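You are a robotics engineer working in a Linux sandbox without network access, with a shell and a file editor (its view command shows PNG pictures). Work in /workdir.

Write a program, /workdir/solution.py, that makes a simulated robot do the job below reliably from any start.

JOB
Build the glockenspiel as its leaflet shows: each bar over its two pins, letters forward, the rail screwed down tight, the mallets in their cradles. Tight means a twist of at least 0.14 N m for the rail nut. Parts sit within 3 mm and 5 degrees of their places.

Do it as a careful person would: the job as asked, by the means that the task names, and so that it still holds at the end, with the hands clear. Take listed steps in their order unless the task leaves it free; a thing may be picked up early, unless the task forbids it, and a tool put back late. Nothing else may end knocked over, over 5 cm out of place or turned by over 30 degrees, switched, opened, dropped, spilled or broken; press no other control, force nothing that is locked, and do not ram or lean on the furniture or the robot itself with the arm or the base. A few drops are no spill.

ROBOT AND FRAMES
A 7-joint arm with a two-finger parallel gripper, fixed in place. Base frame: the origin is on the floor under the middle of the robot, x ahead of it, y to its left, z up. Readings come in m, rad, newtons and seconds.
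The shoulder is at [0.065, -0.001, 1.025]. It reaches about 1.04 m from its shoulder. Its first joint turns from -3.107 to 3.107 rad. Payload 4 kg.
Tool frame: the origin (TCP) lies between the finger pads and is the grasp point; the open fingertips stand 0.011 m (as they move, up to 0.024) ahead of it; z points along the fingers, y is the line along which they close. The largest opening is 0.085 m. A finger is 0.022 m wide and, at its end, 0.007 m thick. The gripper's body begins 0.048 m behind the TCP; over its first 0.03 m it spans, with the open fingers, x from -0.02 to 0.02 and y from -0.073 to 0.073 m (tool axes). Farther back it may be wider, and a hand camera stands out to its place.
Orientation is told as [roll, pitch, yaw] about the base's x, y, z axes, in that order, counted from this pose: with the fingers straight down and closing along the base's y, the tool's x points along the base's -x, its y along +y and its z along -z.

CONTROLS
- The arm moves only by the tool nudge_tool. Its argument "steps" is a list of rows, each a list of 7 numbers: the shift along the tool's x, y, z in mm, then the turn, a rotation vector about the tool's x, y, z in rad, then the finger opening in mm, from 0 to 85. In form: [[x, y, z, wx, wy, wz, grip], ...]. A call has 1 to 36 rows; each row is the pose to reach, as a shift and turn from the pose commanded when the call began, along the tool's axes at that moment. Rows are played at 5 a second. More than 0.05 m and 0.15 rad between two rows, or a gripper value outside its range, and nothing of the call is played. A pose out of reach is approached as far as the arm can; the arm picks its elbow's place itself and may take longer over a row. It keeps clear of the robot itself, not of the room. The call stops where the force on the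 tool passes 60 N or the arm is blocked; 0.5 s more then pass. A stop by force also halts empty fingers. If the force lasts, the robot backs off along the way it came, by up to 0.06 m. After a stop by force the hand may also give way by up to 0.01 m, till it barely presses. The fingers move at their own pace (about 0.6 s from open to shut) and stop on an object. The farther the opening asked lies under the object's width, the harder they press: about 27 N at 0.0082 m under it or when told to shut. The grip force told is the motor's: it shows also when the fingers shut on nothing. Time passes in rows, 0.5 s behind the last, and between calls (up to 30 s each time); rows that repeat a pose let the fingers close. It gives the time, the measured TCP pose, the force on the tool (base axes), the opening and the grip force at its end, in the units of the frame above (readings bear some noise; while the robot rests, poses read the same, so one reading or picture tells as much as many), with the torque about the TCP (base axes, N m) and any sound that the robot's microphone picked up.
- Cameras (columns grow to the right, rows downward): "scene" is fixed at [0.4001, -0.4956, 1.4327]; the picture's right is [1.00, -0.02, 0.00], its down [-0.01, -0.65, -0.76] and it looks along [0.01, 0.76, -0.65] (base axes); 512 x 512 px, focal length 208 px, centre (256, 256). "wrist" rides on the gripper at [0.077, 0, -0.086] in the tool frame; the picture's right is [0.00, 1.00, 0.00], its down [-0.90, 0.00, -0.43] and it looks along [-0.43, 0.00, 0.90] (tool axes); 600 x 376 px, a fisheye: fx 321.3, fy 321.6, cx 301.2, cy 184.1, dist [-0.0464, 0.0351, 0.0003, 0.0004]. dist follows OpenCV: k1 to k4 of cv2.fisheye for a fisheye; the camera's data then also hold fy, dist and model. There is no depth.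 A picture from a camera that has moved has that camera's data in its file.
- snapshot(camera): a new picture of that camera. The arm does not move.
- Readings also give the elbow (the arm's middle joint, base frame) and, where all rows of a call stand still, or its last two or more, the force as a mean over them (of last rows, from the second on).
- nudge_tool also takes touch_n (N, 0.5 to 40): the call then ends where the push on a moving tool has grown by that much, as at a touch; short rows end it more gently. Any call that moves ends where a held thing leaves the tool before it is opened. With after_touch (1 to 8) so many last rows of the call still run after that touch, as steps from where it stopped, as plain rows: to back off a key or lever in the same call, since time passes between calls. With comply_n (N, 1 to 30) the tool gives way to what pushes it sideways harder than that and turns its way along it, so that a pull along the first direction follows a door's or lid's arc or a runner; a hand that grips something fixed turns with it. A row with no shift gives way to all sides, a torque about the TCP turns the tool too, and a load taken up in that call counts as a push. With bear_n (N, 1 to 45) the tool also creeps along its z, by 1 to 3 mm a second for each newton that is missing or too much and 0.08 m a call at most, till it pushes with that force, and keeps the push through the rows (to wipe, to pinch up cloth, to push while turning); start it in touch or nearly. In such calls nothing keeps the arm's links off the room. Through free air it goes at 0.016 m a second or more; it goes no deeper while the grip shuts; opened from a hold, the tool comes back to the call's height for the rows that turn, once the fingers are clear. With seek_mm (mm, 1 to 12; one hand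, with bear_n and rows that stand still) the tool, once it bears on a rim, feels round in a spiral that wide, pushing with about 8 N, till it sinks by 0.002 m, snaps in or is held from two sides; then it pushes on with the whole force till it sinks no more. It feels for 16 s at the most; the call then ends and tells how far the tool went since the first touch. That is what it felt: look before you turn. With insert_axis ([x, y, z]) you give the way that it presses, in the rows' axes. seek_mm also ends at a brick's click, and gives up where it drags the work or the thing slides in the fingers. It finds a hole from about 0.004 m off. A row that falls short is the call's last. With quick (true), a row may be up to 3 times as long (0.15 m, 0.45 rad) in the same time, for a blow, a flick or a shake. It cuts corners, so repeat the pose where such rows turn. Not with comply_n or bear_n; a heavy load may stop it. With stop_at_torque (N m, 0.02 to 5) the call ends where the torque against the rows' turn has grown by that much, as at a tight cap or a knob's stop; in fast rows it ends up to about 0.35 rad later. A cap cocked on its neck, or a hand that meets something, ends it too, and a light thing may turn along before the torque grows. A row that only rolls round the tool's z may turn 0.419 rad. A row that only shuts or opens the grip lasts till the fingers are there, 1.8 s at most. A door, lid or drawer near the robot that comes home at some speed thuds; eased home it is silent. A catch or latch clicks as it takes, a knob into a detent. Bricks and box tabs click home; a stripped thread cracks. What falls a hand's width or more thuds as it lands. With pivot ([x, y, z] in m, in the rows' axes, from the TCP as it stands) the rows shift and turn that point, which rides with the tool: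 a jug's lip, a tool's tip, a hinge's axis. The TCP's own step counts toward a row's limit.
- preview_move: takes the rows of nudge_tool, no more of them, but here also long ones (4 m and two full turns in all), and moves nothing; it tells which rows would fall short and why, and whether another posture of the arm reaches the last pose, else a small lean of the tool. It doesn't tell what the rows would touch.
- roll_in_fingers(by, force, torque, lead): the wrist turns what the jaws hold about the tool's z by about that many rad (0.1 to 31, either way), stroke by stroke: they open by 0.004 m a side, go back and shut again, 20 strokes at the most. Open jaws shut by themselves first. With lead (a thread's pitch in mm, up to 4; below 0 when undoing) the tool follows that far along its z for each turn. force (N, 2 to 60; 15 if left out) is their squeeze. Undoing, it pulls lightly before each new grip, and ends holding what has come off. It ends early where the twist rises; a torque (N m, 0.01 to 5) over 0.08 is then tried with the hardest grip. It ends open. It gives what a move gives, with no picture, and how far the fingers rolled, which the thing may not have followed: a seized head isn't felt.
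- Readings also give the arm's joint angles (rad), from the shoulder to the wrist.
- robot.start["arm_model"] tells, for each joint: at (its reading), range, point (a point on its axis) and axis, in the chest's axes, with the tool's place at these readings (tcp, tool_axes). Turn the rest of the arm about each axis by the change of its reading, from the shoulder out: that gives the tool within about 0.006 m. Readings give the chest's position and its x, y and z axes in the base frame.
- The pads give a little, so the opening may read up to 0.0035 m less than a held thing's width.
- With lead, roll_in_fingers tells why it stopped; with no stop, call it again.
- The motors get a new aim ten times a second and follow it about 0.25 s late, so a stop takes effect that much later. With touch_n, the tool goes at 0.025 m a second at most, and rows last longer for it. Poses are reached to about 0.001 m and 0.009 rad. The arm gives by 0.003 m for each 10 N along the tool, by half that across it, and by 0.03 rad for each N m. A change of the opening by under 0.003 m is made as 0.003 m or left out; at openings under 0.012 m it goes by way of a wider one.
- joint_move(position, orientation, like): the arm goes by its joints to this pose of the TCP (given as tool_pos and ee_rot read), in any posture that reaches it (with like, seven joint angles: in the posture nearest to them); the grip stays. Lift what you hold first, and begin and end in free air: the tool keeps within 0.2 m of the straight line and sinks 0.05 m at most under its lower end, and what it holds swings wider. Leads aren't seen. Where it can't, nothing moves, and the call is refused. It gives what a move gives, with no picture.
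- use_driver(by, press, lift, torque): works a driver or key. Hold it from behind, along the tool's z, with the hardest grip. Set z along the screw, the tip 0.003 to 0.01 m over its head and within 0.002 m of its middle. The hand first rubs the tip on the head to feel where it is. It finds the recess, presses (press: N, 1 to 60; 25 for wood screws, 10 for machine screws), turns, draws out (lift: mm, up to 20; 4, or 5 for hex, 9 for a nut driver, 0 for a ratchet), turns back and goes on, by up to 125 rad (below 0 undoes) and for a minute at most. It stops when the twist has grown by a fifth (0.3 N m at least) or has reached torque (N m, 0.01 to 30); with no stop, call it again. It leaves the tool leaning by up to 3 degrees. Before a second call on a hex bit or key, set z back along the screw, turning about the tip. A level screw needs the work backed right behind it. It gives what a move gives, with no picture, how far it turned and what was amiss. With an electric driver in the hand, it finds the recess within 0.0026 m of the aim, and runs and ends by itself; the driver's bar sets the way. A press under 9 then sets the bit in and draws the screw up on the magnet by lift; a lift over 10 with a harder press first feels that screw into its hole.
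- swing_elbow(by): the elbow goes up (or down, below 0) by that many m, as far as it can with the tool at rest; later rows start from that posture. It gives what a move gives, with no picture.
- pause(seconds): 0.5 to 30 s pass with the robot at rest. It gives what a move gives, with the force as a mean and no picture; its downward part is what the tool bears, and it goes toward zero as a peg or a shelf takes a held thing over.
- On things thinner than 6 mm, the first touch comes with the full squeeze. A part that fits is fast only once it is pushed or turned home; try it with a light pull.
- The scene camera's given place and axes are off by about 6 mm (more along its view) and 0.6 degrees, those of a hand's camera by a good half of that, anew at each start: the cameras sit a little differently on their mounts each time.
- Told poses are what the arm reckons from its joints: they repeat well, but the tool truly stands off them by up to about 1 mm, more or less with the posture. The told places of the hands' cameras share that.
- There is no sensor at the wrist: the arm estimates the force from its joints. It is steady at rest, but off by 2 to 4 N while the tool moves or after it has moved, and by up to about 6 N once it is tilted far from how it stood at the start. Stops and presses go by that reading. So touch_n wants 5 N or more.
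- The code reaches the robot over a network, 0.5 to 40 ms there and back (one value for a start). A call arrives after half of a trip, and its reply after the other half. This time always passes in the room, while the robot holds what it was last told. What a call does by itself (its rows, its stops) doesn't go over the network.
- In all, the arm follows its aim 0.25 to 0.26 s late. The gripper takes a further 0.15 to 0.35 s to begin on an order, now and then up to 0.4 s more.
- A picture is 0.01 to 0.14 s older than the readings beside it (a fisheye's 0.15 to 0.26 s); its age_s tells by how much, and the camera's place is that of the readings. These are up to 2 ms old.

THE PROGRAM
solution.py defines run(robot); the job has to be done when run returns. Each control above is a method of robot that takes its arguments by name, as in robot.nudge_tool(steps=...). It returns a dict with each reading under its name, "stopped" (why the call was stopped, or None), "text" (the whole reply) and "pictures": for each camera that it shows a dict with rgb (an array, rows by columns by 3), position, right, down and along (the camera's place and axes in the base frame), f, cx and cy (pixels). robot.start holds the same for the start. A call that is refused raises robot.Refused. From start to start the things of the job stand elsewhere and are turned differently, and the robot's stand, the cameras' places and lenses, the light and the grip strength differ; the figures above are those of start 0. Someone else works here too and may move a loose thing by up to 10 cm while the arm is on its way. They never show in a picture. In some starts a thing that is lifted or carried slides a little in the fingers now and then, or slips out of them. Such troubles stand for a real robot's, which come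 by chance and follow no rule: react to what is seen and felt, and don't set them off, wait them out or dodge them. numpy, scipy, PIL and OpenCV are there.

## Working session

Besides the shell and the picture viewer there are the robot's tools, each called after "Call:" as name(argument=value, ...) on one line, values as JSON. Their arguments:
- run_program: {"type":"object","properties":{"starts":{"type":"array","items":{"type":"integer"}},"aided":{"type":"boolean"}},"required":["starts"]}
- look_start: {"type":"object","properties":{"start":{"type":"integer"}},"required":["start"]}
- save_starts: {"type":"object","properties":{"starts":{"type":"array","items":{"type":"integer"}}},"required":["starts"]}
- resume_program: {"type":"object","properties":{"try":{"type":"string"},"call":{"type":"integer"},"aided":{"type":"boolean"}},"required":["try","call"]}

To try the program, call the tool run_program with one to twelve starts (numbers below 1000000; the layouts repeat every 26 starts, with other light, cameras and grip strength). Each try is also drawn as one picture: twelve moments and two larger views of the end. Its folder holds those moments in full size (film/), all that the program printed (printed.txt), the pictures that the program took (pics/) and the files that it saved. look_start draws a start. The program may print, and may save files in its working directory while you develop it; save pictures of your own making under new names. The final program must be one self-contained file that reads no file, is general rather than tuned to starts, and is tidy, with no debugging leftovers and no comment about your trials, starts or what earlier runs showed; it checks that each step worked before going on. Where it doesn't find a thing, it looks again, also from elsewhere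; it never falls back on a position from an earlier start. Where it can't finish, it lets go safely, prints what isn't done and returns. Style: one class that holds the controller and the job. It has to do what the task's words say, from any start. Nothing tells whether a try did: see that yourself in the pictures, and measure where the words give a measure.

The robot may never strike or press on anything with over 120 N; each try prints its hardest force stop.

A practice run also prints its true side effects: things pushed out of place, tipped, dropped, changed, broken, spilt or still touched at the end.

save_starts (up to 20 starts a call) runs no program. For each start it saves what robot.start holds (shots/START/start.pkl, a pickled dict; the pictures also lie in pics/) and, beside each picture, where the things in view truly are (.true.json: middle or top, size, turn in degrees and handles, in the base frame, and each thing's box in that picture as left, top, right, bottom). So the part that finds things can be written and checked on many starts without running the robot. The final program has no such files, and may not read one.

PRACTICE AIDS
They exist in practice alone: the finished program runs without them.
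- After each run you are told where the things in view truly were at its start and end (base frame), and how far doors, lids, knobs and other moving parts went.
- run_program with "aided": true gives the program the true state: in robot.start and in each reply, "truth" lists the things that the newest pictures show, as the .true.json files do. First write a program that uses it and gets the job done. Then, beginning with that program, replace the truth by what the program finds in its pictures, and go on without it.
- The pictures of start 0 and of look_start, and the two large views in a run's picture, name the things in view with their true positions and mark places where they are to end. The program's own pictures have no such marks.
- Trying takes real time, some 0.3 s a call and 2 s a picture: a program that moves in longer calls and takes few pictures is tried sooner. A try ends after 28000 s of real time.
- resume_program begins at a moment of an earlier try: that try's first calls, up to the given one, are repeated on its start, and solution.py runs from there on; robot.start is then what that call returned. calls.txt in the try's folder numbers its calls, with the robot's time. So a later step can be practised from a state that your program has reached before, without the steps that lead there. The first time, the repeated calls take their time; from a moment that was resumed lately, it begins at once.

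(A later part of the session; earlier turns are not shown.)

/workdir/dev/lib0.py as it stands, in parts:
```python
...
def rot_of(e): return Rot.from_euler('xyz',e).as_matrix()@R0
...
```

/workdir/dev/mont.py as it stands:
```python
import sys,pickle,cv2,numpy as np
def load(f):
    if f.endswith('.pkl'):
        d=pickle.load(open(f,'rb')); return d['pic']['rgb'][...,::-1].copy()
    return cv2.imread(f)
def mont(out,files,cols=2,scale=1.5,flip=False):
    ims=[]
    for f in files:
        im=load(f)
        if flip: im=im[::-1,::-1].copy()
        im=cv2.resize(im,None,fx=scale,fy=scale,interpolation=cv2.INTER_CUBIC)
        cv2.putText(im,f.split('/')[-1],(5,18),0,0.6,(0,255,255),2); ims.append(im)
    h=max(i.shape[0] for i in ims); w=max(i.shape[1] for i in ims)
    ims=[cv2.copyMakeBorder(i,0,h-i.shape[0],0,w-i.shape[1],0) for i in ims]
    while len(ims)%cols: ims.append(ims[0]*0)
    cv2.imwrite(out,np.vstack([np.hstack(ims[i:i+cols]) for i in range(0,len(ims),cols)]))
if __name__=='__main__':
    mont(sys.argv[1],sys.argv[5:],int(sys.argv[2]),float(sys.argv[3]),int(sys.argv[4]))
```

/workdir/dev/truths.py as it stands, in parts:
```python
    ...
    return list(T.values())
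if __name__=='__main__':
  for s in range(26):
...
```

```bash
cd /workdir && R=runs/005_start0; head -14 $R/printed.txt | cut -c1-200; grep -v '^go' $R/printed.txt | sed -n 14,50p | cut -c1-150; python3 dev/mont.py v/a.png 2 1.5 0 $R/s{00,02,07,10,20,22}.pkl $R/g{25,0}.pkl
```

```text
time_s: 4.7
tool_pos: [0.5126, 0.2482, 1.0298]
ee_rot: [-0.003, 0.0, -2.358]
ft_force: [0.6, 1.9, 2.4]
ft_torque: [-0.32, 0.08, -0.19]
width: 0.0853
gripper_force: 0.1
joint angles: [0.494, 0.513, -0.005, 1.223, 0.0, 1.407, 0.284]
elbow: [0.245, 0.0929, 1.3911]
chest position: [-0.0002, -0.0, 1.0249]
chest axes: [[1.0, 0.0, 0.0], [0.0, 1.0, 0.0], [0.0, 0.0, 1.0]]
go [0.5336 0.2696 1.03  ] -> [0.5336, 0.2699, 1.0301] [0.004, 0.436, -2.355] F [1.6, 1.5, 2.6] w 0.0853 0.0 None t 6.4
0 [0.377, 0.312, -0.077, 1.634, -0.162, 0.791, 0.433]
go [0.569 0.305 0.92 ] -> [0.5685, 0.3053, 0.9199] [0.003, 0.435, -2.355] F [3.3, 1.5, 2.2] w 0.0853 0.1 None t 7.9
2 [0.75, 0.721, 0.026, 1.745, -0.148, 0.237, 0.192]
3 [0.51, 0.744, -0.089, 1.703, -0.117, 0.269, 0.333]
4 [0.304, 0.787, -0.18, 1.614, -0.091, 0.339, 0.464]
5 [0.138, 0.852, -0.243, 1.475, -0.07, 0.445, 0.585]
6 [0.375, 1.08, -0.007, 0.808, 0.007, 1.251, 0.405]
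7 [0.49, 1.002, -0.009, 0.983, 0.009, 1.154, 0.29]
8 [0.613, 0.956, -0.007, 1.087, 0.007, 1.096, 0.168]
9 [0.742, 0.935, -0.003, 1.133, 0.005, 1.072, 0.04]
10 [0.525, 0.634, -0.122, 2.077, 0.014, -0.002, 0.166]
11 [0.649, 0.77, -0.021, 1.567, 0.026, 0.805, 0.103]
12 [0.009, 0.733, -0.344, 1.878, 0.0, 0.18, 0.564]
13 [0.335, 0.85, -0.072, 1.388, 0.075, 0.906, 0.358]
14 [0.504, 0.836, -0.07, 1.194, 0.063, 1.115, 0.206]
15 [0.419, 0.846, -0.246, 1.196, 0.209, 1.119, 0.911]
16 [0.332, 0.88, -0.435, 1.183, 0.363, 1.15, 1.581]
17 [0.602, 0.829, 0.129, 1.201, -0.106, 1.117, -0.482]
18 [0.693, 0.84, 0.314, 1.206, -0.253, 1.133, -1.152]
19 [0.908, 0.965, 0.33, 1.084, -0.295, 1.138, -1.37]
20 [0.949, 0.757, 0.319, 1.587, -0.288, 0.845, -1.3]
21 [0.494, 0.836, -0.089, 1.194, 0.079, 1.114, 0.197]
22 [0.251, 1.152, -0.414, 0.696, 0.387, 1.34, 1.834]
23 [0.079, 0.922, -0.429, 1.281, 0.4, 1.019, 1.789]
24 [0.456, 0.665, -0.091, 1.419, 0.005, 0.862, 0.26]
small moves
0.0002 [-0.21 -0.21  0.1 ] 0.2 [0.002, 0.204, -2.354] [2.8, 0.6, 1.4]
0.0002 [-0.14 -0.28  0.1 ] 0.4 [0.002, 0.204, -2.354] [2.9, 0.8, 1.3]
0.0002 [-0.21 -0.21  0.1 ] 0.6 [0.002, 0.204, -2.354] [2.8, 0.7, 1.3]
0.0002 [0.85 0.57 0.1 ] 0.8 [0.002, 0.204, -2.354] [2.6, 0.2, 2.7]
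0.0002 [ 1.27 -0.28 -0.1 ] 1.0 [0.002, 0.204, -2.354] [2.7, 0.2, 2.5]
0.0002 [ 1.34 -0.21  0.3 ] 1.2 [0.002, 0.204, -2.354] [2.8, 0.1, 2.3]
-0.0002 [ 1.34 -0.21  0.2 ] 1.0 [0.002, 0.204, -2.354] [2.8, 0.0, 2.5]
-0.0002 [ 1.34 -0.21  0.2 ] 0.8 [0.002, 0.204, -2.354] [2.9, 0.0, 2.4]
-0.0002 [0.57 0.57 0.2 ] 0.6 [0.002, 0.204, -2.354] [2.2, 0.1, 3.2]
-0.0002 [ 0.   -0.14 -0.2 ] 0.4 [0.002, 0.204, -2.354] [1.9, 1.0, 2.8]
-0.0002 [-0.07 -0.07  0.  ] 0.2 [0.002, 0.204, -2.354] [2.0, 0.9, 2.6]
-0.0002 [ 0.   -0.14  0.  ] 0.0 [0.002, 0.204, -2.354] [1.9, 0.9, 2.6]
0.001 [ 1.48 -0.21  0.2 ] 1.0 [0.002, 0.204, -2.354] [0.8, 1.4, 2.9]
```

View /workdir/v/a.png

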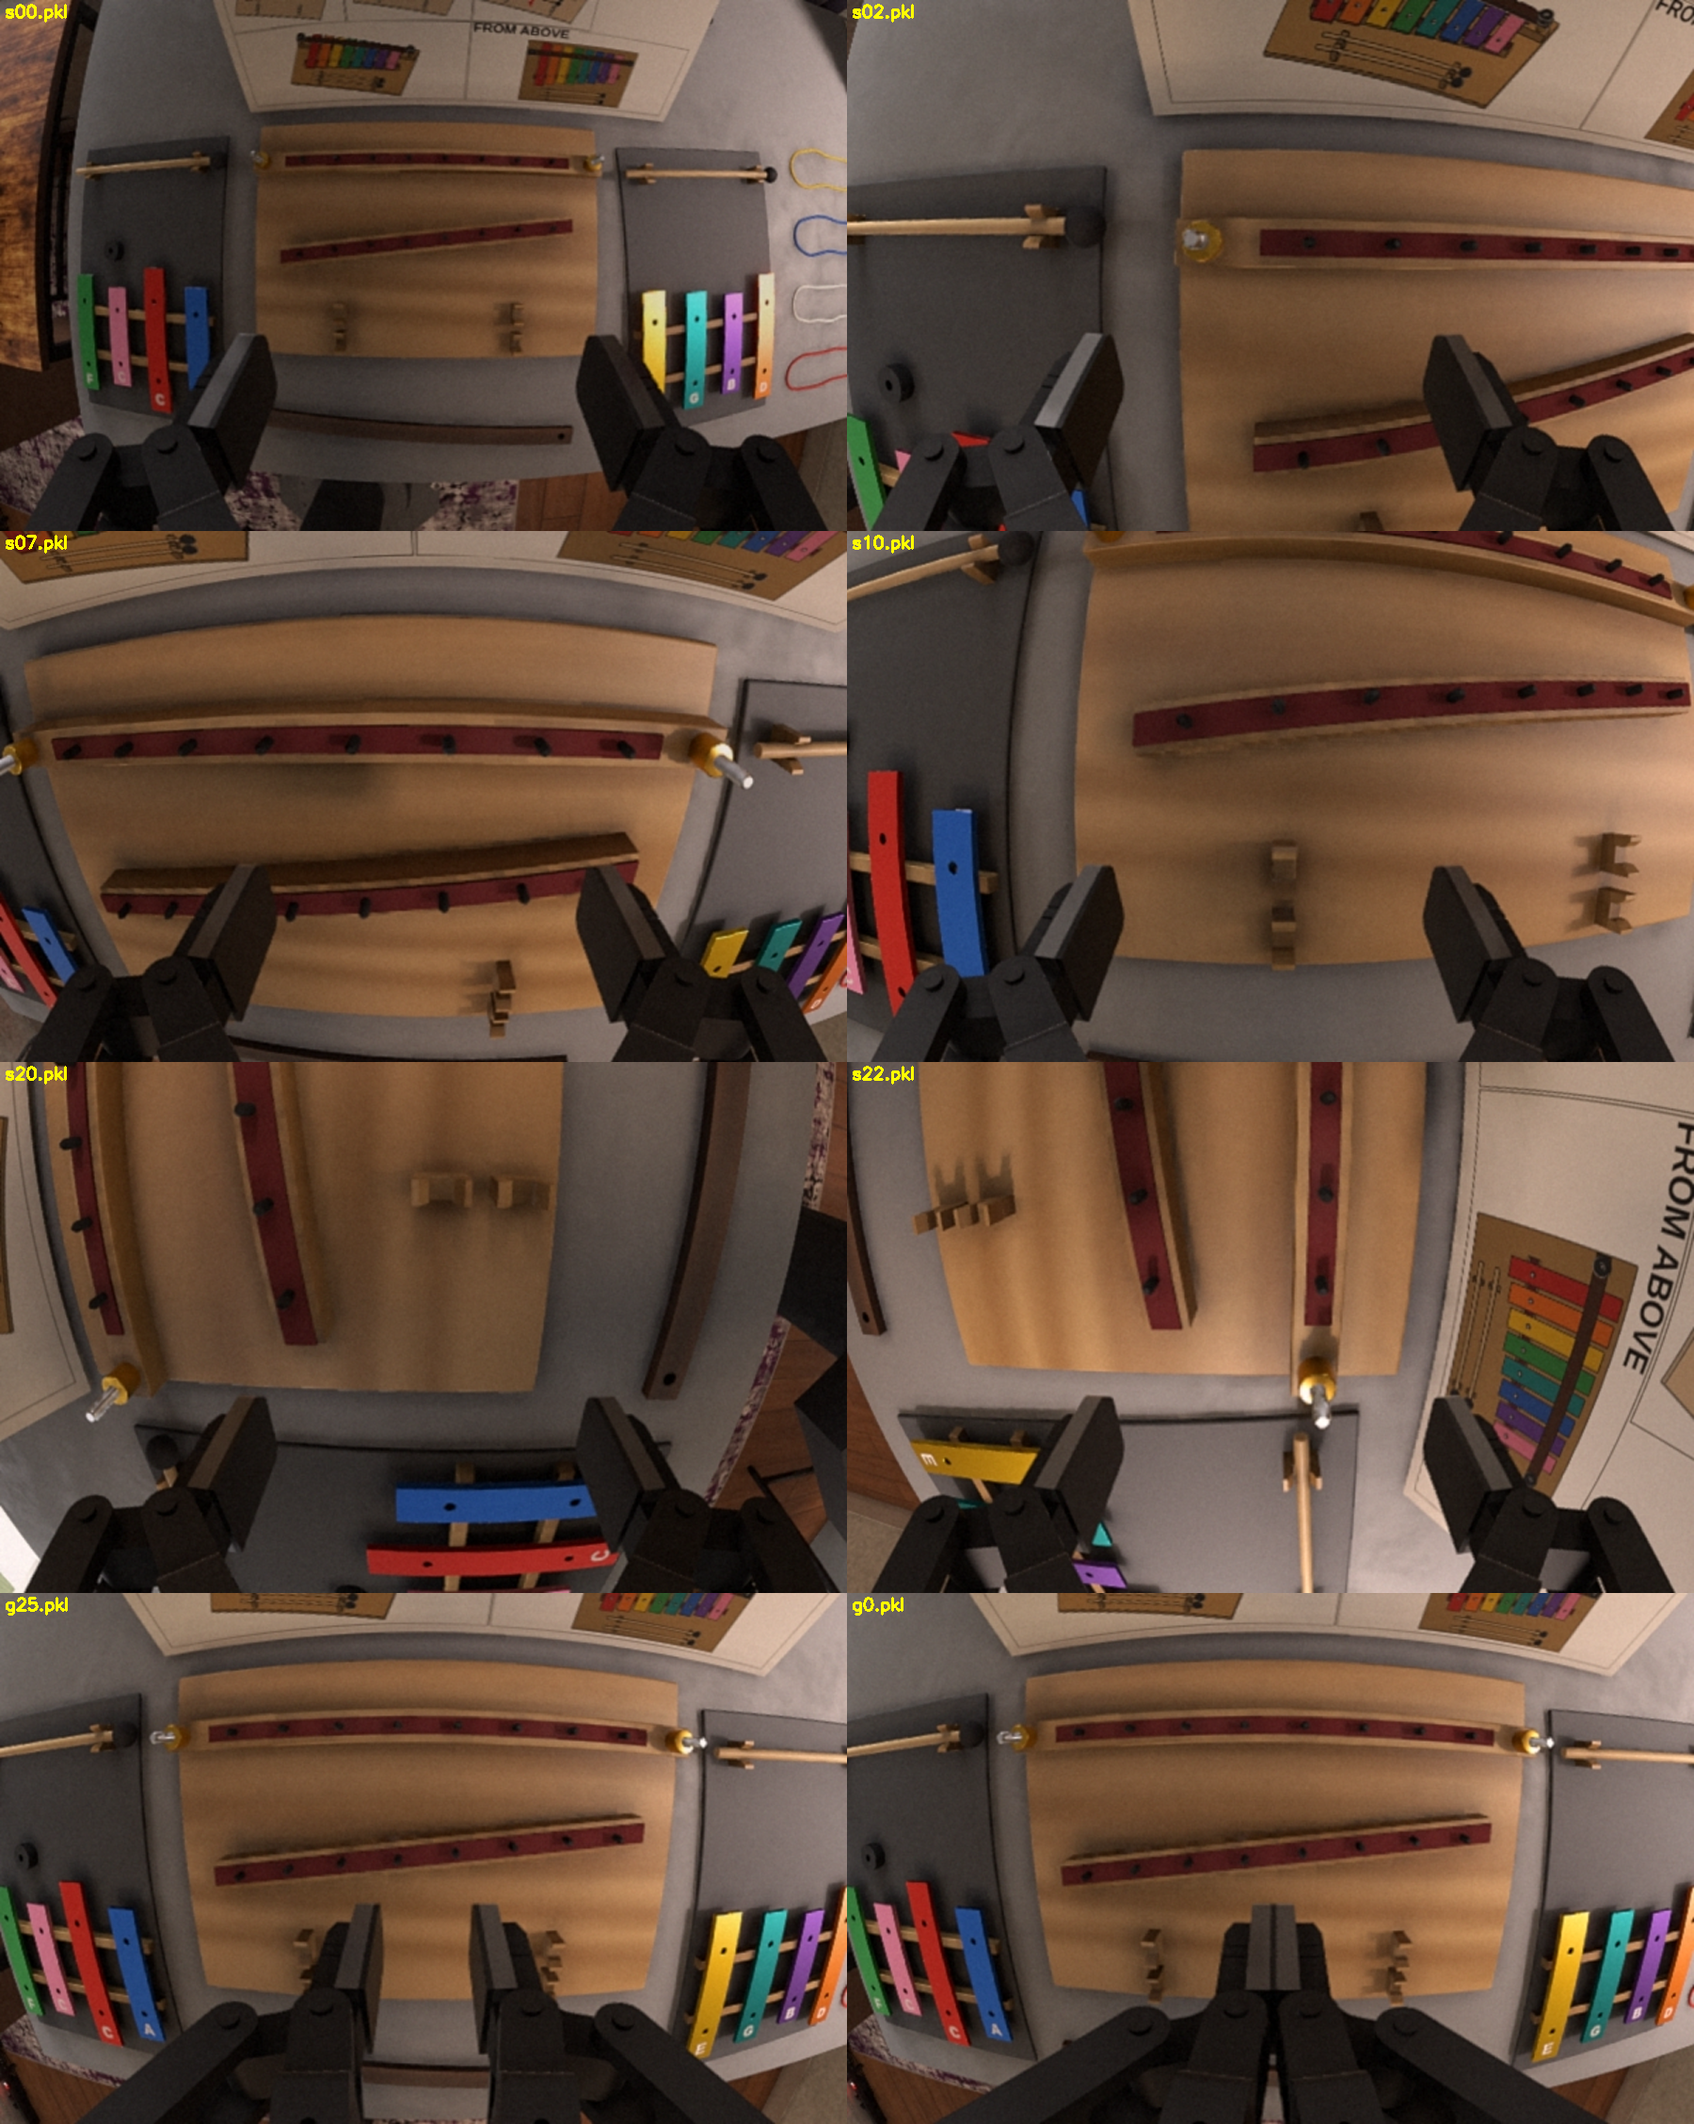

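```bash
cd /workdir && cat > dev/cam.py <<'EOF'
import numpy as np, cv2, pickle
from scipy.spatial.transform import Rotation as Rot
from lib0 import rot_of
def loadv(f):
    d=pickle.load(open(f,'rb')); p=d['pic']
    v=dict(p); v['R']=np.array([p['right'],p['down'],p['along']]).T; v['p']=np.array(p['position'])
    U,_,Vt=np.linalg.svd(v['R']); v['R']=U@Vt
    v['tp']=np.array(d['tool'][0]); v['tR']=rot_of(d['tool'][1])
    return v
def proj_cam(v,X):
    r=np.hypot(X[...,0],X[...,1])+1e-12; th=np.arctan2(r,X[...,2]); k=v['dist']; t2=th*th
    d=th*(1+t2*(k[0]+t2*(k[1]+t2*(k[2]+t2*k[3]))))/r
    return np.stack([v['f']*d*X[...,0]+v['cx'],v['fy']*d*X[...,1]+v['cy']],-1)
def proj(v,X): return proj_cam(v,(X-v['p'])@v['R'])
def rays(v,uv):
    uv=np.asarray(uv,float); x=(uv[...,0]-v['cx'])/v['f']; y=(uv[...,1]-v['cy'])/v['fy']; d=np.hypot(x,y)+1e-12; th=d.copy(); k=v['dist']
    for _ in range(12):
        t2=th*th; th=d/(1+t2*(k[0]+t2*(k[1]+t2*(k[2]+t2*k[3]))))
    return np.stack([np.sin(th)*x/d,np.sin(th)*y/d,np.cos(th)],-1)@v['R'].T
def Rz(a): return Rot.from_rotvec([0,0,a]).as_matrix()
def rect(v,c,yaw,x0,x1,y0,y1,z,res,grid=0.01):
    xs=np.arange(x0,x1,res); ys=np.arange(y1,y0,-res); X,Y=np.meshgrid(xs,ys)
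    P=np.stack([X,Y,0*X+z],-1)@Rz(yaw).T+c
    uv=proj(v,P).astype(np.float32); im=cv2.remap(v['rgb'],uv[...,0],uv[...,1],cv2.INTER_CUBIC)[...,::-1].copy()
    im=np.clip(im*1.5,0,255).astype(np.uint8)
    if grid:
        for x in np.arange(np.ceil(x0/grid),x1/grid)*grid:
            i=int(round((x-x0)/res)); im[::4,min(i,im.shape[1]-1)]=(255,255,0); cv2.putText(im,f'{x*1e3:.0f}',(i+2,12),0,0.4,(255,255,255),1)
        for y in np.arange(np.ceil(y0/grid),y1/grid)*grid:
            i=int(round((y1-y)/res)); im[min(i,im.shape[0]-1),::4]=(255,255,0); cv2.putText(im,f'{y*1e3:.0f}',(2,i-2),0,0.4,(255,255,255),1)
    return im
EOF
cd dev && python3 -c "
from cam import *
R='../runs/005_start0/'
for k in range(0,25,3):
    v=loadv(R+f's{k:02d}.pkl'); print(np.round((v['p']-v['tp'])@v['tR'],5),np.round(Rot.from_matrix(v['tR'].T@v['R']).as_euler('xyz'),4), v['age_s'])
print(v['position'],v['right'],v['f'],v['dist'])
c=np.array([0.569,0.305,0.725]); y=np.radians(-45)
a=rect(loadv(R+'s01.pkl'),c,y,-0.18,0.18,-0.12,0.12,0.028,0.00025,0.02)
cv2.imwrite('../v/a.png',a)
"
```

```text
[ 0.07717  0.00024 -0.08661] [-0.4459 -0.      1.5689] 0.196
[ 0.07705  0.00032 -0.08649] [-4.4440e-01  1.1000e-03  1.5699e+00] 0.203
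[ 0.07704  0.00041 -0.08675] [-4.4590e-01  5.0000e-04  1.5715e+00] 0.194
[ 0.07697  0.0002  -0.08675] [-4.4570e-01  9.0000e-04  1.5711e+00] 0.203
[ 0.07724  0.00038 -0.08654] [-0.4454  0.0017  1.5704] 0.19
[ 0.07654  0.00027 -0.08685] [-4.457e-01  2.000e-04  1.571e+00] 0.205
[ 7.679e-02 -6.000e-05 -8.639e-02] [-4.4450e-01  5.0000e-04  1.5708e+00] 0.191
[ 7.658e-02 -8.000e-05 -8.680e-02] [-0.4449  0.002   1.57  ] 0.202
[ 0.07698  0.00044 -0.0866 ] [-4.447e-01  9.000e-04  1.571e+00] 0.205
[0.6097 0.3458 1.0005] [ 0.7081 -0.7061  0.0028] 321.3 [-0.0464  0.0351  0.0003  0.0004]
```

View /workdir/v/a.png

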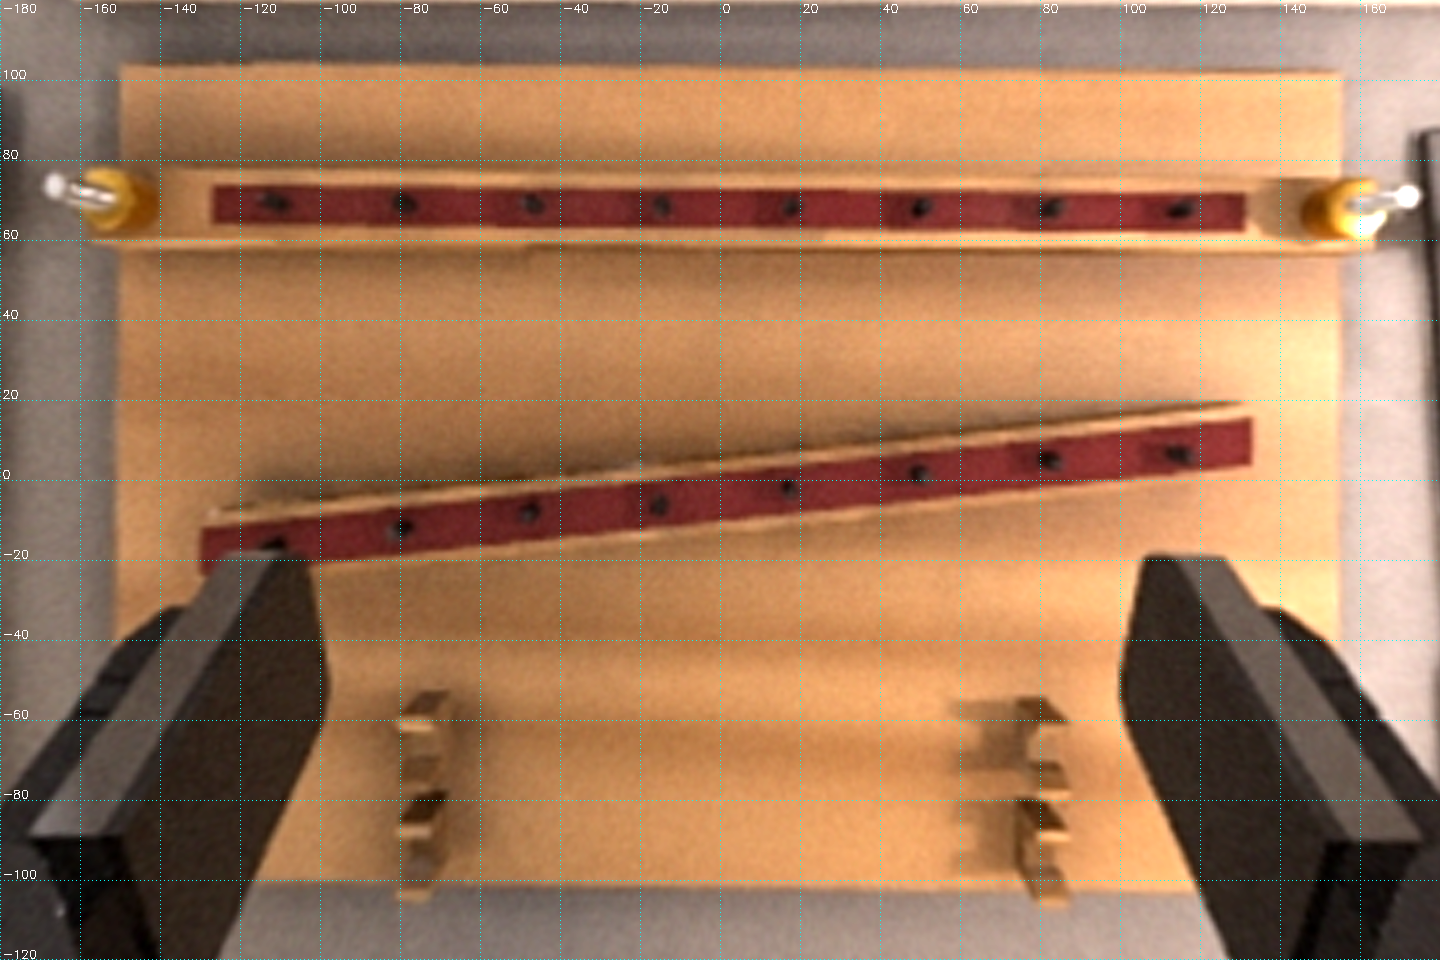

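```bash
cd /workdir/dev && cat > geo.py <<'EOF'
from cam import *
from scipy.ndimage import map_coordinates
from scipy.optimize import least_squares
import glob
def seg(a,b,step=0.004,m=0.001):
    a=np.array(a,float);b=np.array(b,float);L=np.linalg.norm(b-a)
    n=step if isinstance(step,int) else max(2,int(L/step))
    t=np.linspace(m/L,1-m/L,n)[:,None]
    return a+(b-a)*t,np.tile((b-a)/L,(n,1))
def finger_mask(uv):
    x=np.abs(uv[:,0]-301)
    return (uv[:,1]>225)&(x>95)&((x<175)|(uv[:,1]>290))
def search(v,uv,nrm,reach,w=None):
    s=np.arange(-reach-1,reach+1.01,0.25); tg=np.stack([-nrm[:,1],nrm[:,0]],-1)
    acc=0
    for o in (-1,0,1):
        q=(uv+o*tg)[:,None]+nrm[:,None]*s[None,:,None]
        acc=acc+cv2.remap(v['img'],q[...,0].astype(np.float32),q[...,1].astype(np.float32),cv2.INTER_CUBIC)/3
    g=acc[:,4:]-acc[:,:-4]; s=s[2:-2]
    g=np.linalg.norm(g,axis=-1) if w is None else np.einsum('nsc,nc->ns',g,w)
    i=np.argmax(g[:,1:-1],1)+1; r=np.arange(len(i))
    a,b,c=g[r,i-1],g[r,i],g[r,i+1]
    off=s[i]+0.25*np.clip(0.5*(a-c)/(a-2*b+c-1e-9),-1,1)
    return off,b*(b>=a)*(b>=c)
def normals(v,P,T):
    uv=proj(v,P); t=proj(v,P+T*1e-4)-uv; t/=np.linalg.norm(t,axis=1)[:,None]+1e-12
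    return uv,np.stack([t[:,1],-t[:,0]],-1)
def corrected(v,he,dv=np.zeros(6)):
    w=dict(v); w['p']=v['p']+v['R']@he[:3]+dv[:3]; w['R']=Rot.from_rotvec(dv[3:]).as_matrix()@v['R']@Rot.from_rotvec(he[3:]).as_matrix(); return w
EOF
cat > geo1.py <<'EOF'
from geo import *
import sys
V=[loadv(f) for f in sorted(glob.glob('../runs/005_start0/s??.pkl'))]
for v in V: v['img']=v['rgb'].astype(np.float32)
names=dict(cx=569,cy=305,z0=725,yaw=-45,zp=12,rx=0,ry=70,rl=128,rw=5,rz=28,fx=0,fy=-2,fa=5.3,fl=130,fw=6,fz=28,ft=1.5,cxp=0,cyp=0,pl=160,pw=107.5)
free=['cx','cy','z0','yaw','rx','ry','rl','rw','rz','fx','fy','fa','fl','fw','fz','pl','pw']
def model(g,cam):
    P=[];T=[];W=[];K=[]
    def box(c,a,l,w,z1,z0,wt,n,kind,only_top=False):
        R=Rz(np.radians(a)); cs=[(-l,-w),(l,-w),(l,w),(-l,w)]
        for i in range(4):
            p=R@[*cs[i],0]+[*c,0]; q=R@[*cs[(i+1)%4],0]+[*c,0]; t=(q-p)/np.linalg.norm(q-p); out=np.array([t[1],-t[0],0])
            vis=(cam*1e3-p)@out>0
            z=z0 if vis else z1
            a_,b_=seg((p+[0,0,z])/1e3,(q+[0,0,z])/1e3,n[i%2],0.002); P.append(a_);T.append(b_);W.append(np.tile(wt,(len(a_),1)));K.append(np.full(len(a_),-1 if vis and only_top else kind*4+i))
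    box((g['rx'],g['ry']),0,g['rl'],g['rw'],g['rz'],g['rz']-g['ft'],[.3,1,0],(50,6),0)
    box((g['fx'],g['fy']),g['fa'],g['fl'],g['fw'],g['fz'],g['fz']-g['ft'],[.3,1,0],(50,6),1)
    box((0,0),0,g['pl'],g['pw'],g['zp'],0,[-1,0,1],(50,30),2,True)
    return np.vstack(P),np.vstack(T),np.vstack(W),np.concatenate(K)
def unpack(x):
    g=dict(names); g.update(zip(free,x[:len(free)])); he=x[len(free):len(free)+6]*1e-3; dv=x[len(free)+6:].reshape(-1,6)*1e-3
    return g,he,dv
def world(g): return Rz(np.radians(g['yaw'])),np.array([g['cx'],g['cy'],g['z0']])/1e3
free+=['ft']
x=np.r_[[names[k] for k in free],np.zeros(6+6*len(V))]
from scipy.sparse import lil_matrix
for reach in (14,8,4,2,2):
    g,he,dv=unpack(x); R,c=world(g); M=[]
    for i,v in enumerate(V):
        w=corrected(v,he,dv[i]); cam=(w['p']-c)@R; P,T,W,K=model(g,cam)
        uv,n=normals(w,P@R.T+c,T@R.T)
        n=-n
        off,s=search(v,uv,n,reach,W)
        ok=(s>6)&~finger_mask(uv)&(uv[:,0]>5)&(uv[:,0]<595)&(uv[:,1]>5)&(uv[:,1]<370)&(K>=0)
        M.append((cam,ok,(uv+n*off[:,None])[ok],n[ok],K[ok]))
    def res(x):
        g,he,dv=unpack(x); R,c=world(g); out=[]
        for i,v in enumerate(V):
            cam,ok,t,n,K=M[i]; P=model(g,cam)[0][ok]
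            r=((proj(corrected(v,he,dv[i]),P@R.T+c)-t)*n).sum(1)
            sc=max(0.4,reach/6); out.append(np.sign(r)*sc*np.sqrt(np.log1p((r/sc)**2))/0.6); out.append(dv[i]/np.array([4e-4]*3+[1e-3]*3))
        return np.concatenate(out)
    n0=len(free)+6; S=lil_matrix((len(res(x)),len(x))); r0=0
    for i in range(len(V)):
        m=M[i][1].sum()+6; S[r0:r0+m,:n0]=1; S[r0:r0+m,n0+6*i:n0+6*i+6]=1; r0+=m
    from scipy.optimize._numdiff import approx_derivative,group_columns
    gr=group_columns(S)
    sol=least_squares(res,x,jac=lambda x:approx_derivative(res,x,method='2-point',abs_step=1e-4,sparsity=(S,gr)).toarray(),max_nfev=12); x=sol.x
    g,he,dv=unpack(x); print(reach,np.sqrt(np.mean(sol.fun**2))*.6,len(sol.fun),{k:round(float(g[k]),2) for k in free},np.round(he*1e3,2))
print(np.round(dv*1e3,2))
R,c=world(g)
for k in range(12):
    rr=np.concatenate([(((proj(corrected(v,he,dv[i]),model(g,M[i][0])[0][M[i][1]]@R.T+c)-M[i][2])*M[i][3]).sum(1))[M[i][4]==k] for i,v in enumerate(V)])
    if len(rr): print(k,len(rr),np.round(np.percentile(rr,[16,50,84]),2))
Wv=[]
for i,v in enumerate(V):
    w=corrected(v,he,dv[i]); w['p']=(w['p']-c)@R; w['R']=R.T@w['R']; Wv.append(w)
pickle.dump((Wv,he,g),open('views0.pkl','wb'))
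EOF
time python3 geo1.py
```

```text
14 0.7572668407631934 6312 {'cx': 569.09, 'cy': 304.44, 'z0': 724.52, 'yaw': -45.5, 'rx': -0.14, 'ry': 67.53, 'rl': 125.78, 'rw': 4.92, 'rz': 32.44, 'fx': 0.13, 'fy': -2.58, 'fa': 6.5, 'fl': 128.44, 'fw': 5.87, 'fz': 32.48, 'pl': 159.77, 'pw': 107.13, 'ft': 1.31} [ 0.62  0.19  3.63  1.6  -6.5   0.13]
8 0.35876706300254413 6192 {'cx': 569.14, 'cy': 304.35, 'z0': 724.48, 'yaw': -45.47, 'rx': -0.13, 'ry': 67.53, 'rl': 125.84, 'rw': 4.92, 'rz': 32.56, 'fx': -0.1, 'fy': -2.57, 'fa': 6.52, 'fl': 128.66, 'fw': 5.87, 'fz': 32.59, 'pl': 159.74, 'pw': 107.15, 'ft': 1.33} [ 0.63  0.29  3.59  2.05 -6.17 -0.55]
4 0.23696068812166643 6152 {'cx': 569.16, 'cy': 304.36, 'z0': 724.5, 'yaw': -45.46, 'rx': -0.13, 'ry': 67.52, 'rl': 125.83, 'rw': 4.92, 'rz': 32.53, 'fx': -0.1, 'fy': -2.57, 'fa': 6.52, 'fl': 128.65, 'fw': 5.87, 'fz': 32.56, 'pl': 159.7, 'pw': 107.14, 'ft': 1.3} [ 0.64  0.3   3.59  2.08 -6.17 -0.58]
2 0.19369781152715554 6110 {'cx': 569.17, 'cy': 304.34, 'z0': 724.52, 'yaw': -45.46, 'rx': -0.14, 'ry': 67.52, 'rl': 125.82, 'rw': 4.92, 'rz': 32.52, 'fx': -0.11, 'fy': -2.57, 'fa': 6.52, 'fl': 128.65, 'fw': 5.87, 'fz': 32.55, 'pl': 159.69, 'pw': 107.13, 'ft': 1.29} [ 0.64  0.29  3.59  2.03 -6.14 -0.65]
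2 0.1935484579372325 6110 {'cx': 569.17, 'cy': 304.34, 'z0': 724.52, 'yaw': -45.46, 'rx': -0.14, 'ry': 67.52, 'rl': 125.83, 'rw': 4.92, 'rz': 32.52, 'fx': -0.11, 'fy': -2.57, 'fa': 6.52, 'fl': 128.64, 'fw': 5.87, 'fz': 32.55, 'pl': 159.69, 'pw': 107.13, 'ft': 1.29} [ 0.65  0.29  3.59  2.03 -6.16 -0.65]
[[ 0.1  -0.08 -0.06 -0.24 -0.3  -0.28]
 [ 0.09 -0.24 -0.05 -0.15 -0.39  0.23]
 [-0.04  0.11 -0.34  0.4   0.21 -0.35]
 [ 0.03  0.07  0.09  0.28  0.09 -0.24]
 [ 0.2  -0.21  0.14 -0.16 -0.18 -0.47]
 [ 0.03 -0.12  0.1   0.05  0.14 -0.44]
 [-0.2   0.12 -0.01  0.07 -0.14  0.68]
 [-0.08  0.14 -0.03  0.45  0.06  0.14]
 [-0.03  0.01 -0.06  0.26  0.17  0.05]
 [-0.1  -0.27 -0.25  0.55  0.11  0.08]
 [ 0.11 -0.09  0.11  0.18 -0.01 -0.61]
 [ 0.28  0.22 -0.01  0.27  0.14 -0.23]
 [ 0.11 -0.02  0.37 -0.01  0.01 -0.13]
 [ 0.27  0.23  0.11  0.07  0.26 -0.1 ]
 [ 0.11  0.38  0.15  0.18  0.27  0.06]
 [ 0.02  0.02 -0.2   0.4  -0.2   0.28]
 [-0.13 -0.14 -0.08  0.15  0.17  0.63]
 [-0.07 -0.11  0.1   0.03  0.3  -0.05]
 [-0.19  0.07  0.26  0.55  0.3   0.18]
 [-0.23  0.43 -0.21  0.27  0.49  0.4 ]
 [-0.06 -0.03 -0.02  0.03  0.23  0.05]
 [ 0.14 -0.   -0.14 -0.27  0.09  0.45]
 [-0.14 -0.23  0.04  0.32 -0.14  0.47]
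 [-0.05 -0.19 -0.02  0.1  -0.09 -0.24]
 [-0.14 -0.02  0.03  0.    0.19 -0.79]]
0 932 [-0.21 -0.    0.23]
1 96 [-0.15  0.01  0.24]
2 886 [-0.2  -0.01  0.25]
3 96 [-0.12  0.03  0.16]
4 911 [-0.19  0.01  0.19]
5 90 [-0.44  0.02  0.45]
6 955 [-0.19  0.    0.2 ]
7 88 [-0.46  0.01  0.5 ]
8 581 [-0.21 -0.01  0.2 ]
9 356 [-0.2   0.    0.17]
10 602 [-0.2  -0.    0.19]
11 367 [-0.28 -0.01  0.22]
real	0m21.022s
user	0m28.429s
sys	0m0.342s
```

```bash
cd /workdir/dev && cat > crop.py <<'EOF'
from geo import *
def look(v,P,size,n=220,gain=1.6,marks=(),up=(0,0,1)):
    # virtual pinhole looking at P
    P=np.array(P,float); a=P-v['p']; d=np.linalg.norm(a); a/=d
    r=np.cross(a,up); r/=np.linalg.norm(r); dn=np.cross(a,r)
    s=np.linspace(-size/2,size/2,n); X,Y=np.meshgrid(s,s)
    uv=proj(v,P+X[...,None]*r+Y[...,None]*dn).astype(np.float32)
    im=cv2.remap(v['rgb'],uv[...,0],uv[...,1],cv2.INTER_CUBIC)[...,::-1]
    im=np.ascontiguousarray((255*np.clip(im/255*gain,0,1)**0.8).astype(np.uint8))
    for m in marks:
        q=np.array(m)-v['p']; q=q/(q@a)*d; x=(q@r/size+.5)*(n-1); y=(q@dn/size+.5)*(n-1)
        cv2.circle(im,(int(x*16),int(y*16)),20,(0,255,0),-1,cv2.LINE_AA,4)
    cv2.putText(im,f'{np.degrees(np.arccos(-a[2])):.0f}d {d*1e3:.0f}',(2,12),0,0.4,(255,255,0),1)
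    return im
def best(V,P,k):
    out=[]
    for v in V:
        uv=proj(v,np.array([P]))
        if 15<uv[0,0]<585 and 15<uv[0,1]<360 and not finger_mask(uv)[0]: out.append((np.linalg.norm(v['p']-P),v))
    return [v for _,v in sorted(out,key=lambda t:t[0])][:k]
if __name__=='__main__':
    V,he,g=pickle.load(open('views0.pkl','rb'))
    for v in V: v['p']=v['p']+[0.00013,0,-0.0005]
    rows=[]
    for P,size,mk in [((-0.112,0.0675,0.036),0.02,[(-0.112,0.0675,0.032),(-0.112,0.0675,0.040)]),((0.048,0.0675-0.552*0.1157,0.036),0.02,[(0.048,0.0675-0.552*0.1157,0.032),(0.048,0.0675-0.552*0.1157,0.040)]),((0.15,0.0675,0.046),0.045,[(0.15,0.0675,0.062),(0.15,0.0675,0.04)]),((-0.15,0.0675,0.046),0.045,[(-0.15,0.0675,0.062),(-0.15,0.0675,0.04)]),((-0.075,-0.08,0.022),0.06,[]),((0.075,-0.08,0.022),0.06,[])]:
        vs=best(V,P,8); ims=[look(v,P,size,marks=mk) for v in vs]
        while len(ims)<8: ims.append(ims[0]*0)
        rows.append(np.hstack(ims))
    cv2.imwrite('../v/a.png',np.vstack(rows))
EOF
python3 crop.py
```

```text
(no output)
```

View /workdir/v/a.png

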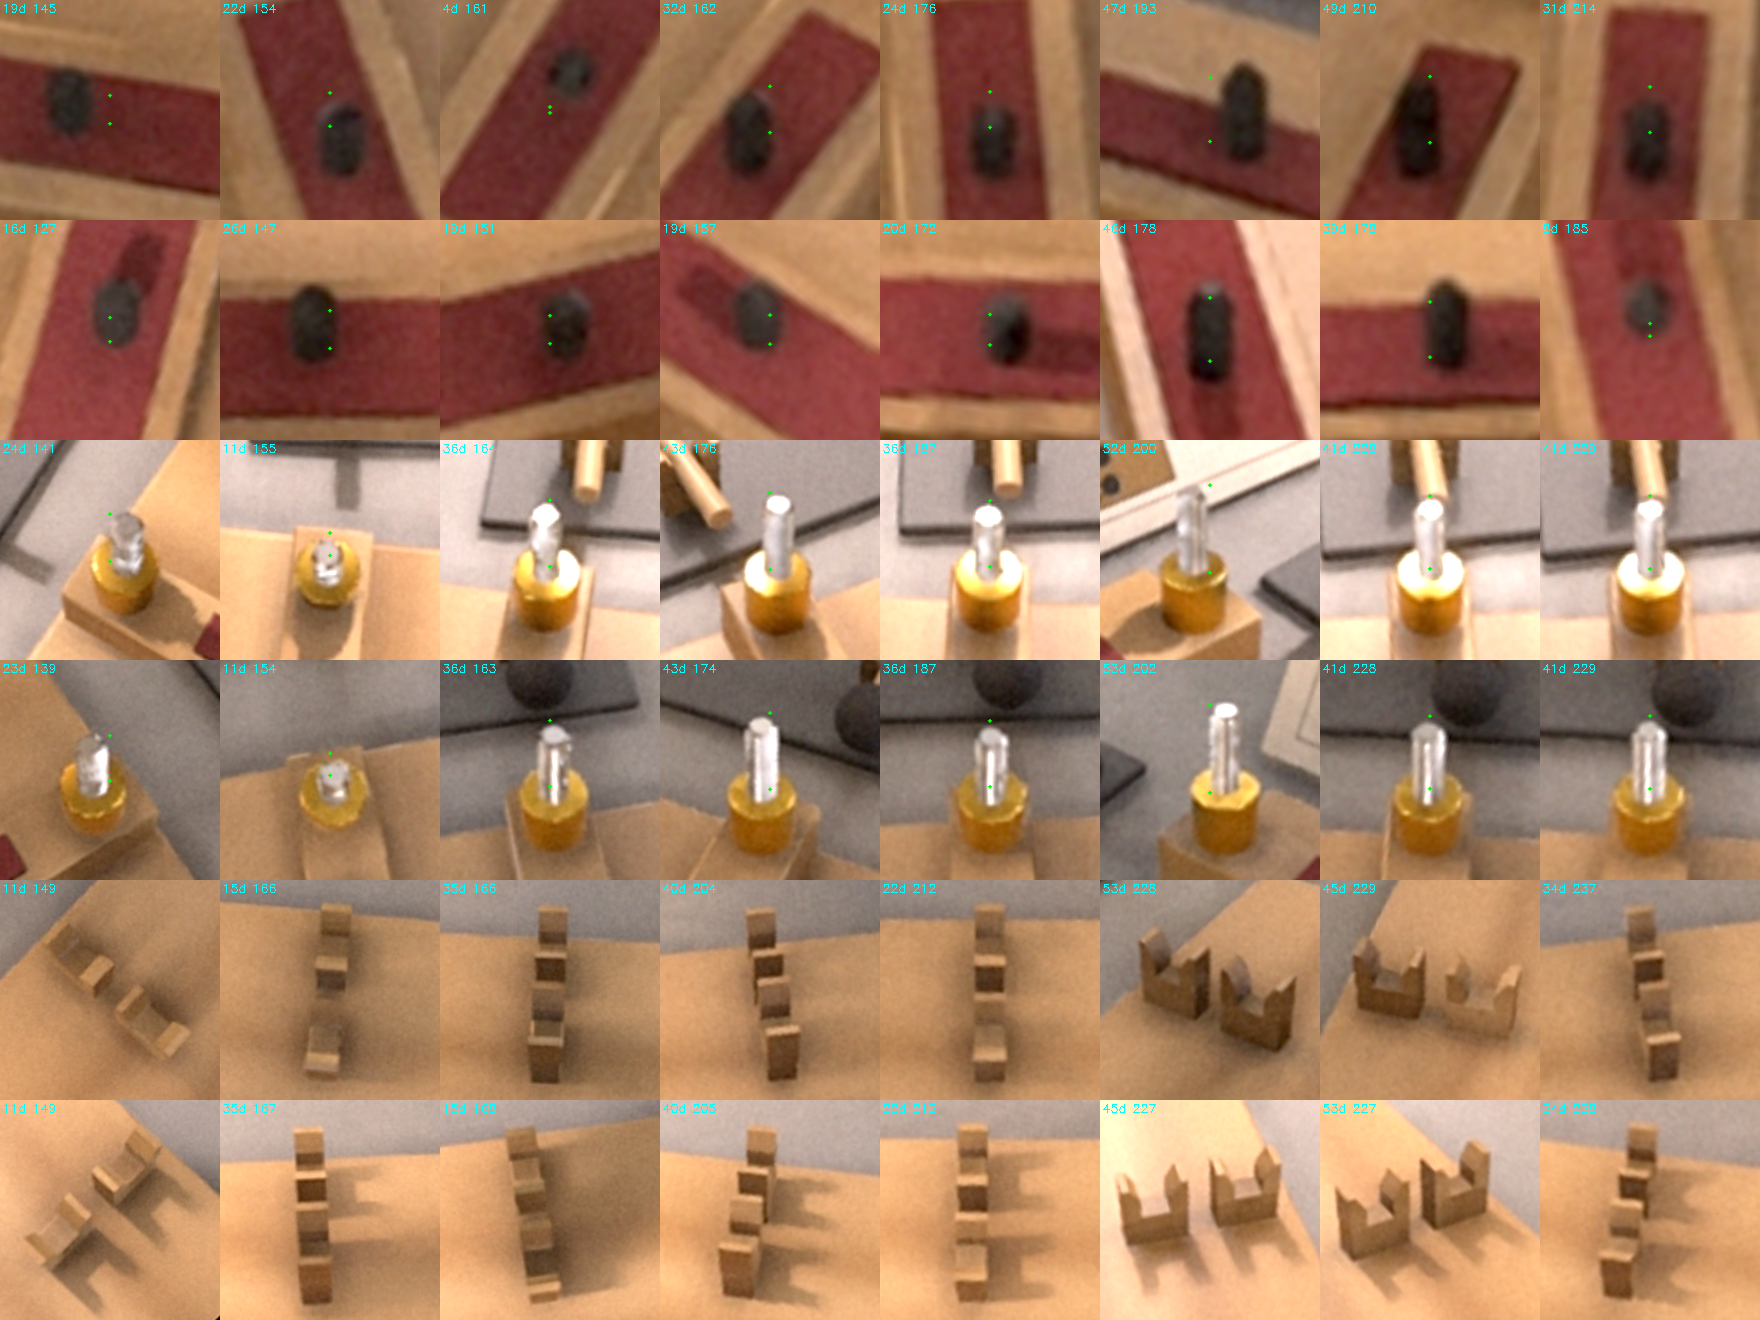

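```bash
cd /workdir/dev && cat > geo2.py <<'EOF'
from geo import *
from crop import best,look
V,he,g=pickle.load(open('views0.pkl','rb'))
for v in V: v['p']=v['p']+[0.00013,0,-0.0005]
def outline(cam,x,y,r,z0,z1,cap,parts='bst'):
    d=np.array([x,y,z1])-cam; d/=np.linalg.norm(d); h=np.array([d[0],d[1],0]); h/=np.linalg.norm(h); s=np.array([-h[1],h[0],0]); Z=np.array([0,0,1.]); up=np.cross(d,s); up*=np.sign(up[2])
    P=[];N=[]
    if 'b' in parts:
      for a in np.linspace(-1.2,1.2,7): n=-np.cos(a)*h+np.sin(a)*s; P.append([x,y,z0]+r*n);N.append(n)
    if 's' in parts:
      for t in (.2,.5,.8):
        for sg in (-1,1): P.append([x,y,z0+t*(z1-z0)]+r*sg*s);N.append(sg*s)
    if 't' in parts:
      for a in np.linspace(-1.2,1.2,7):
        n=np.cos(a)*(up if cap else h)+np.sin(a)*s; P.append([x,y,z1]+r*n);N.append(n)
    P=np.array(P);N=np.array(N); T=np.cross(N,(P-cam) if cap else Z); 
    for i in range(len(P)):
        if 's' in parts and (7 if 'b' in parts else 0)<=i<(13 if 'b' in parts else 6): T[i]=Z
        elif 'b' in parts and i<7: T[i]=np.cross(N[i],Z)
    return P,T/np.linalg.norm(T,axis=1)[:,None],N
def fit(x0,cap,w,parts='bst',fixed=()):
    x=np.array(x0,float)
    vs=best(V,[x[0]/1e3,x[1]/1e3,x[4]/1e3],12)
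    for reach in (3,2,1.5,1.5):
        M=[]
        for v in vs:
            P,T,N=outline(v['p'],*(x/1e3),cap,parts); uv,n=normals(v,P,T); n*=np.sign(((proj(v,P+N*1e-4)-uv)*n).sum(1))[:,None]
            off,s=search(v,uv,n,reach,None if w is None else np.tile(w,(len(P),1))); ok=s>4; M.append((ok,uv+n*off[:,None],n))
        def res(q):
            return np.concatenate([(((proj(v,outline(v['p'],*(q/1e3),cap,parts)[0])-t)*n).sum(1))[ok] for v,(ok,t,n) in zip(vs,M)]+[[(q[i]-x0[i])*100 for i in fixed]])
        sol=least_squares(res,x,loss='cauchy',f_scale=0.4,diff_step=1e-5); x=sol.x
    return x,np.median(np.abs(sol.fun))
if __name__=='__main__':
  L=150*2**(-np.array([0,2,4,5,7,9,11,12])/24)
  for i in range(8):
    a=fit([-108.5+31*i,67.5,2,32,39],True,[1,0,0]); b=fit([-108.5+31*i,67.5-0.552*L[i],2,32,39],True,[1,0,0])
    print(np.round(a[0],2),np.round(b[0],2),round(67.5-0.552*L[i],2),round(a[1],2))
  for sg in (-1,1):
    print('collar',fit([sg*147,67.5,6.5,30,42],False,[-.3,-.3,1],'bs',(4,)),fit([sg*147,67.5,6.5,30,42],False,[-.3,-.3,1],'st',(3,)))
    print('stud',fit([sg*147,67.5,3,44,61.5],False,None,'st',(3,)))
EOF
python3 geo2.py
cat > crop2.py <<'EOF'
from crop import *
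V,he,g=pickle.load(open('views0.pkl','rb'))
for v in V: v['p']=v['p']+[0.00013,0,-0.0005]
def plane(v,x,y0,y1,z0,z1,res=0.0001):
    ys=np.arange(y0,y1,res); zs=np.arange(z1,z0,-res); Y,Z=np.meshgrid(ys,zs)
    uv=proj(v,np.stack([0*Y+x,Y,Z],-1)).astype(np.float32); im=cv2.remap(v['rgb'],uv[...,0],uv[...,1],cv2.INTER_CUBIC)[...,::-1]
    im=np.clip(im*1.5,0,255).astype(np.uint8)
    for y in np.arange(y0,y1,0.005): i=int(round((y-y0)/res)); im[::5,min(i,im.shape[1]-1)]=(255,255,0); cv2.putText(im,f'{y*1e3:.0f}',(i+2,12),0,0.4,(255,255,255),1)
    for z in np.arange(z0,z1,0.005): i=int(round((z1-z)/res)); im[min(i,im.shape[0]-1),::5]=(255,255,0); cv2.putText(im,f'{z*1e3:.0f}',(2,i-2),0,0.4,(255,255,255),1)
    return im
a=[plane(V[12],-0.071,-0.11,-0.045,0.005,0.04),plane(V[13],-0.071,-0.11,-0.045,0.005,0.04),plane(V[10],0.071,-0.11,-0.045,0.005,0.04),plane(V[11],0.071,-0.11,-0.045,0.005,0.04)]
b=[rect(V[20],np.zeros(3),0,-0.105,-0.04,-0.11,-0.045,0.03,0.0001,0.005),rect(V[23],np.zeros(3),0,0.04,0.105,-0.11,-0.045,0.03,0.0001,0.005)]
w=a[0].shape[1]
cv2.imwrite('../v/a.png',np.vstack([np.hstack(a[:2]),np.hstack(a[2:]),np.hstack([cv2.resize(i,(w,w)) for i in b])]))
EOF
python3 crop2.py
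```

```text
[-108.31   67.51    1.98   32.69   39.94] [-108.41  -15.18    2.06   32.78   39.85] -15.3 0.21
[-77.45  67.51   2.03  32.69  39.85] [-77.47 -10.59   1.99  32.62  40.25] -10.65 0.22
[-46.53  67.52   2.07  32.75  39.89] [-46.57  -6.14   2.02  32.6   39.82] -6.27 0.2
[-15.51  67.49   2.03  32.66  39.96] [-15.56  -4.1    2.03  32.7   39.97] -4.17 0.19
[15.5  67.48  2.04 32.65 39.7 ] [15.42 -0.05  2.02 32.7  39.71] -0.14 0.21
[46.45 67.52  2.03 32.28 40.01] [46.5   3.74  2.05 32.75 39.66] 3.65 0.19
[77.43 67.53  2.03 32.67 39.88] [77.47  7.28  2.02 32.61 39.84] 7.24 0.18
[108.5   67.54   2.05  32.6   39.64] [108.47   9.04   2.02  32.66  39.84] 8.95 0.17
collar (array([-145.85228629,   67.44380956,    6.57697963,   30.77981181,
         42.00000001]), np.float64(0.3252341629419838)) (array([-145.70848141,   67.33936194,    6.55027823,   30.00000002,
         43.26381717]), np.float64(0.46440876595874564))
stud (array([-145.77352513,   67.48737644,    3.03333093,   44.00000003,
         61.16727657]), np.float64(0.31369244250339823))
collar (array([145.96151351,  67.55920079,   6.73264971,  30.90797587,
        42.        ]), np.float64(0.17859462791674008)) (array([146.13875657,  67.57810126,   6.80515082,  30.        ,
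        43.18139237]), np.float64(0.3706237727297089))
stud (array([145.89026965,  67.64382766,   2.64720259,  43.99999998,
        61.86380598]), np.float64(0.31397446400706025))
```

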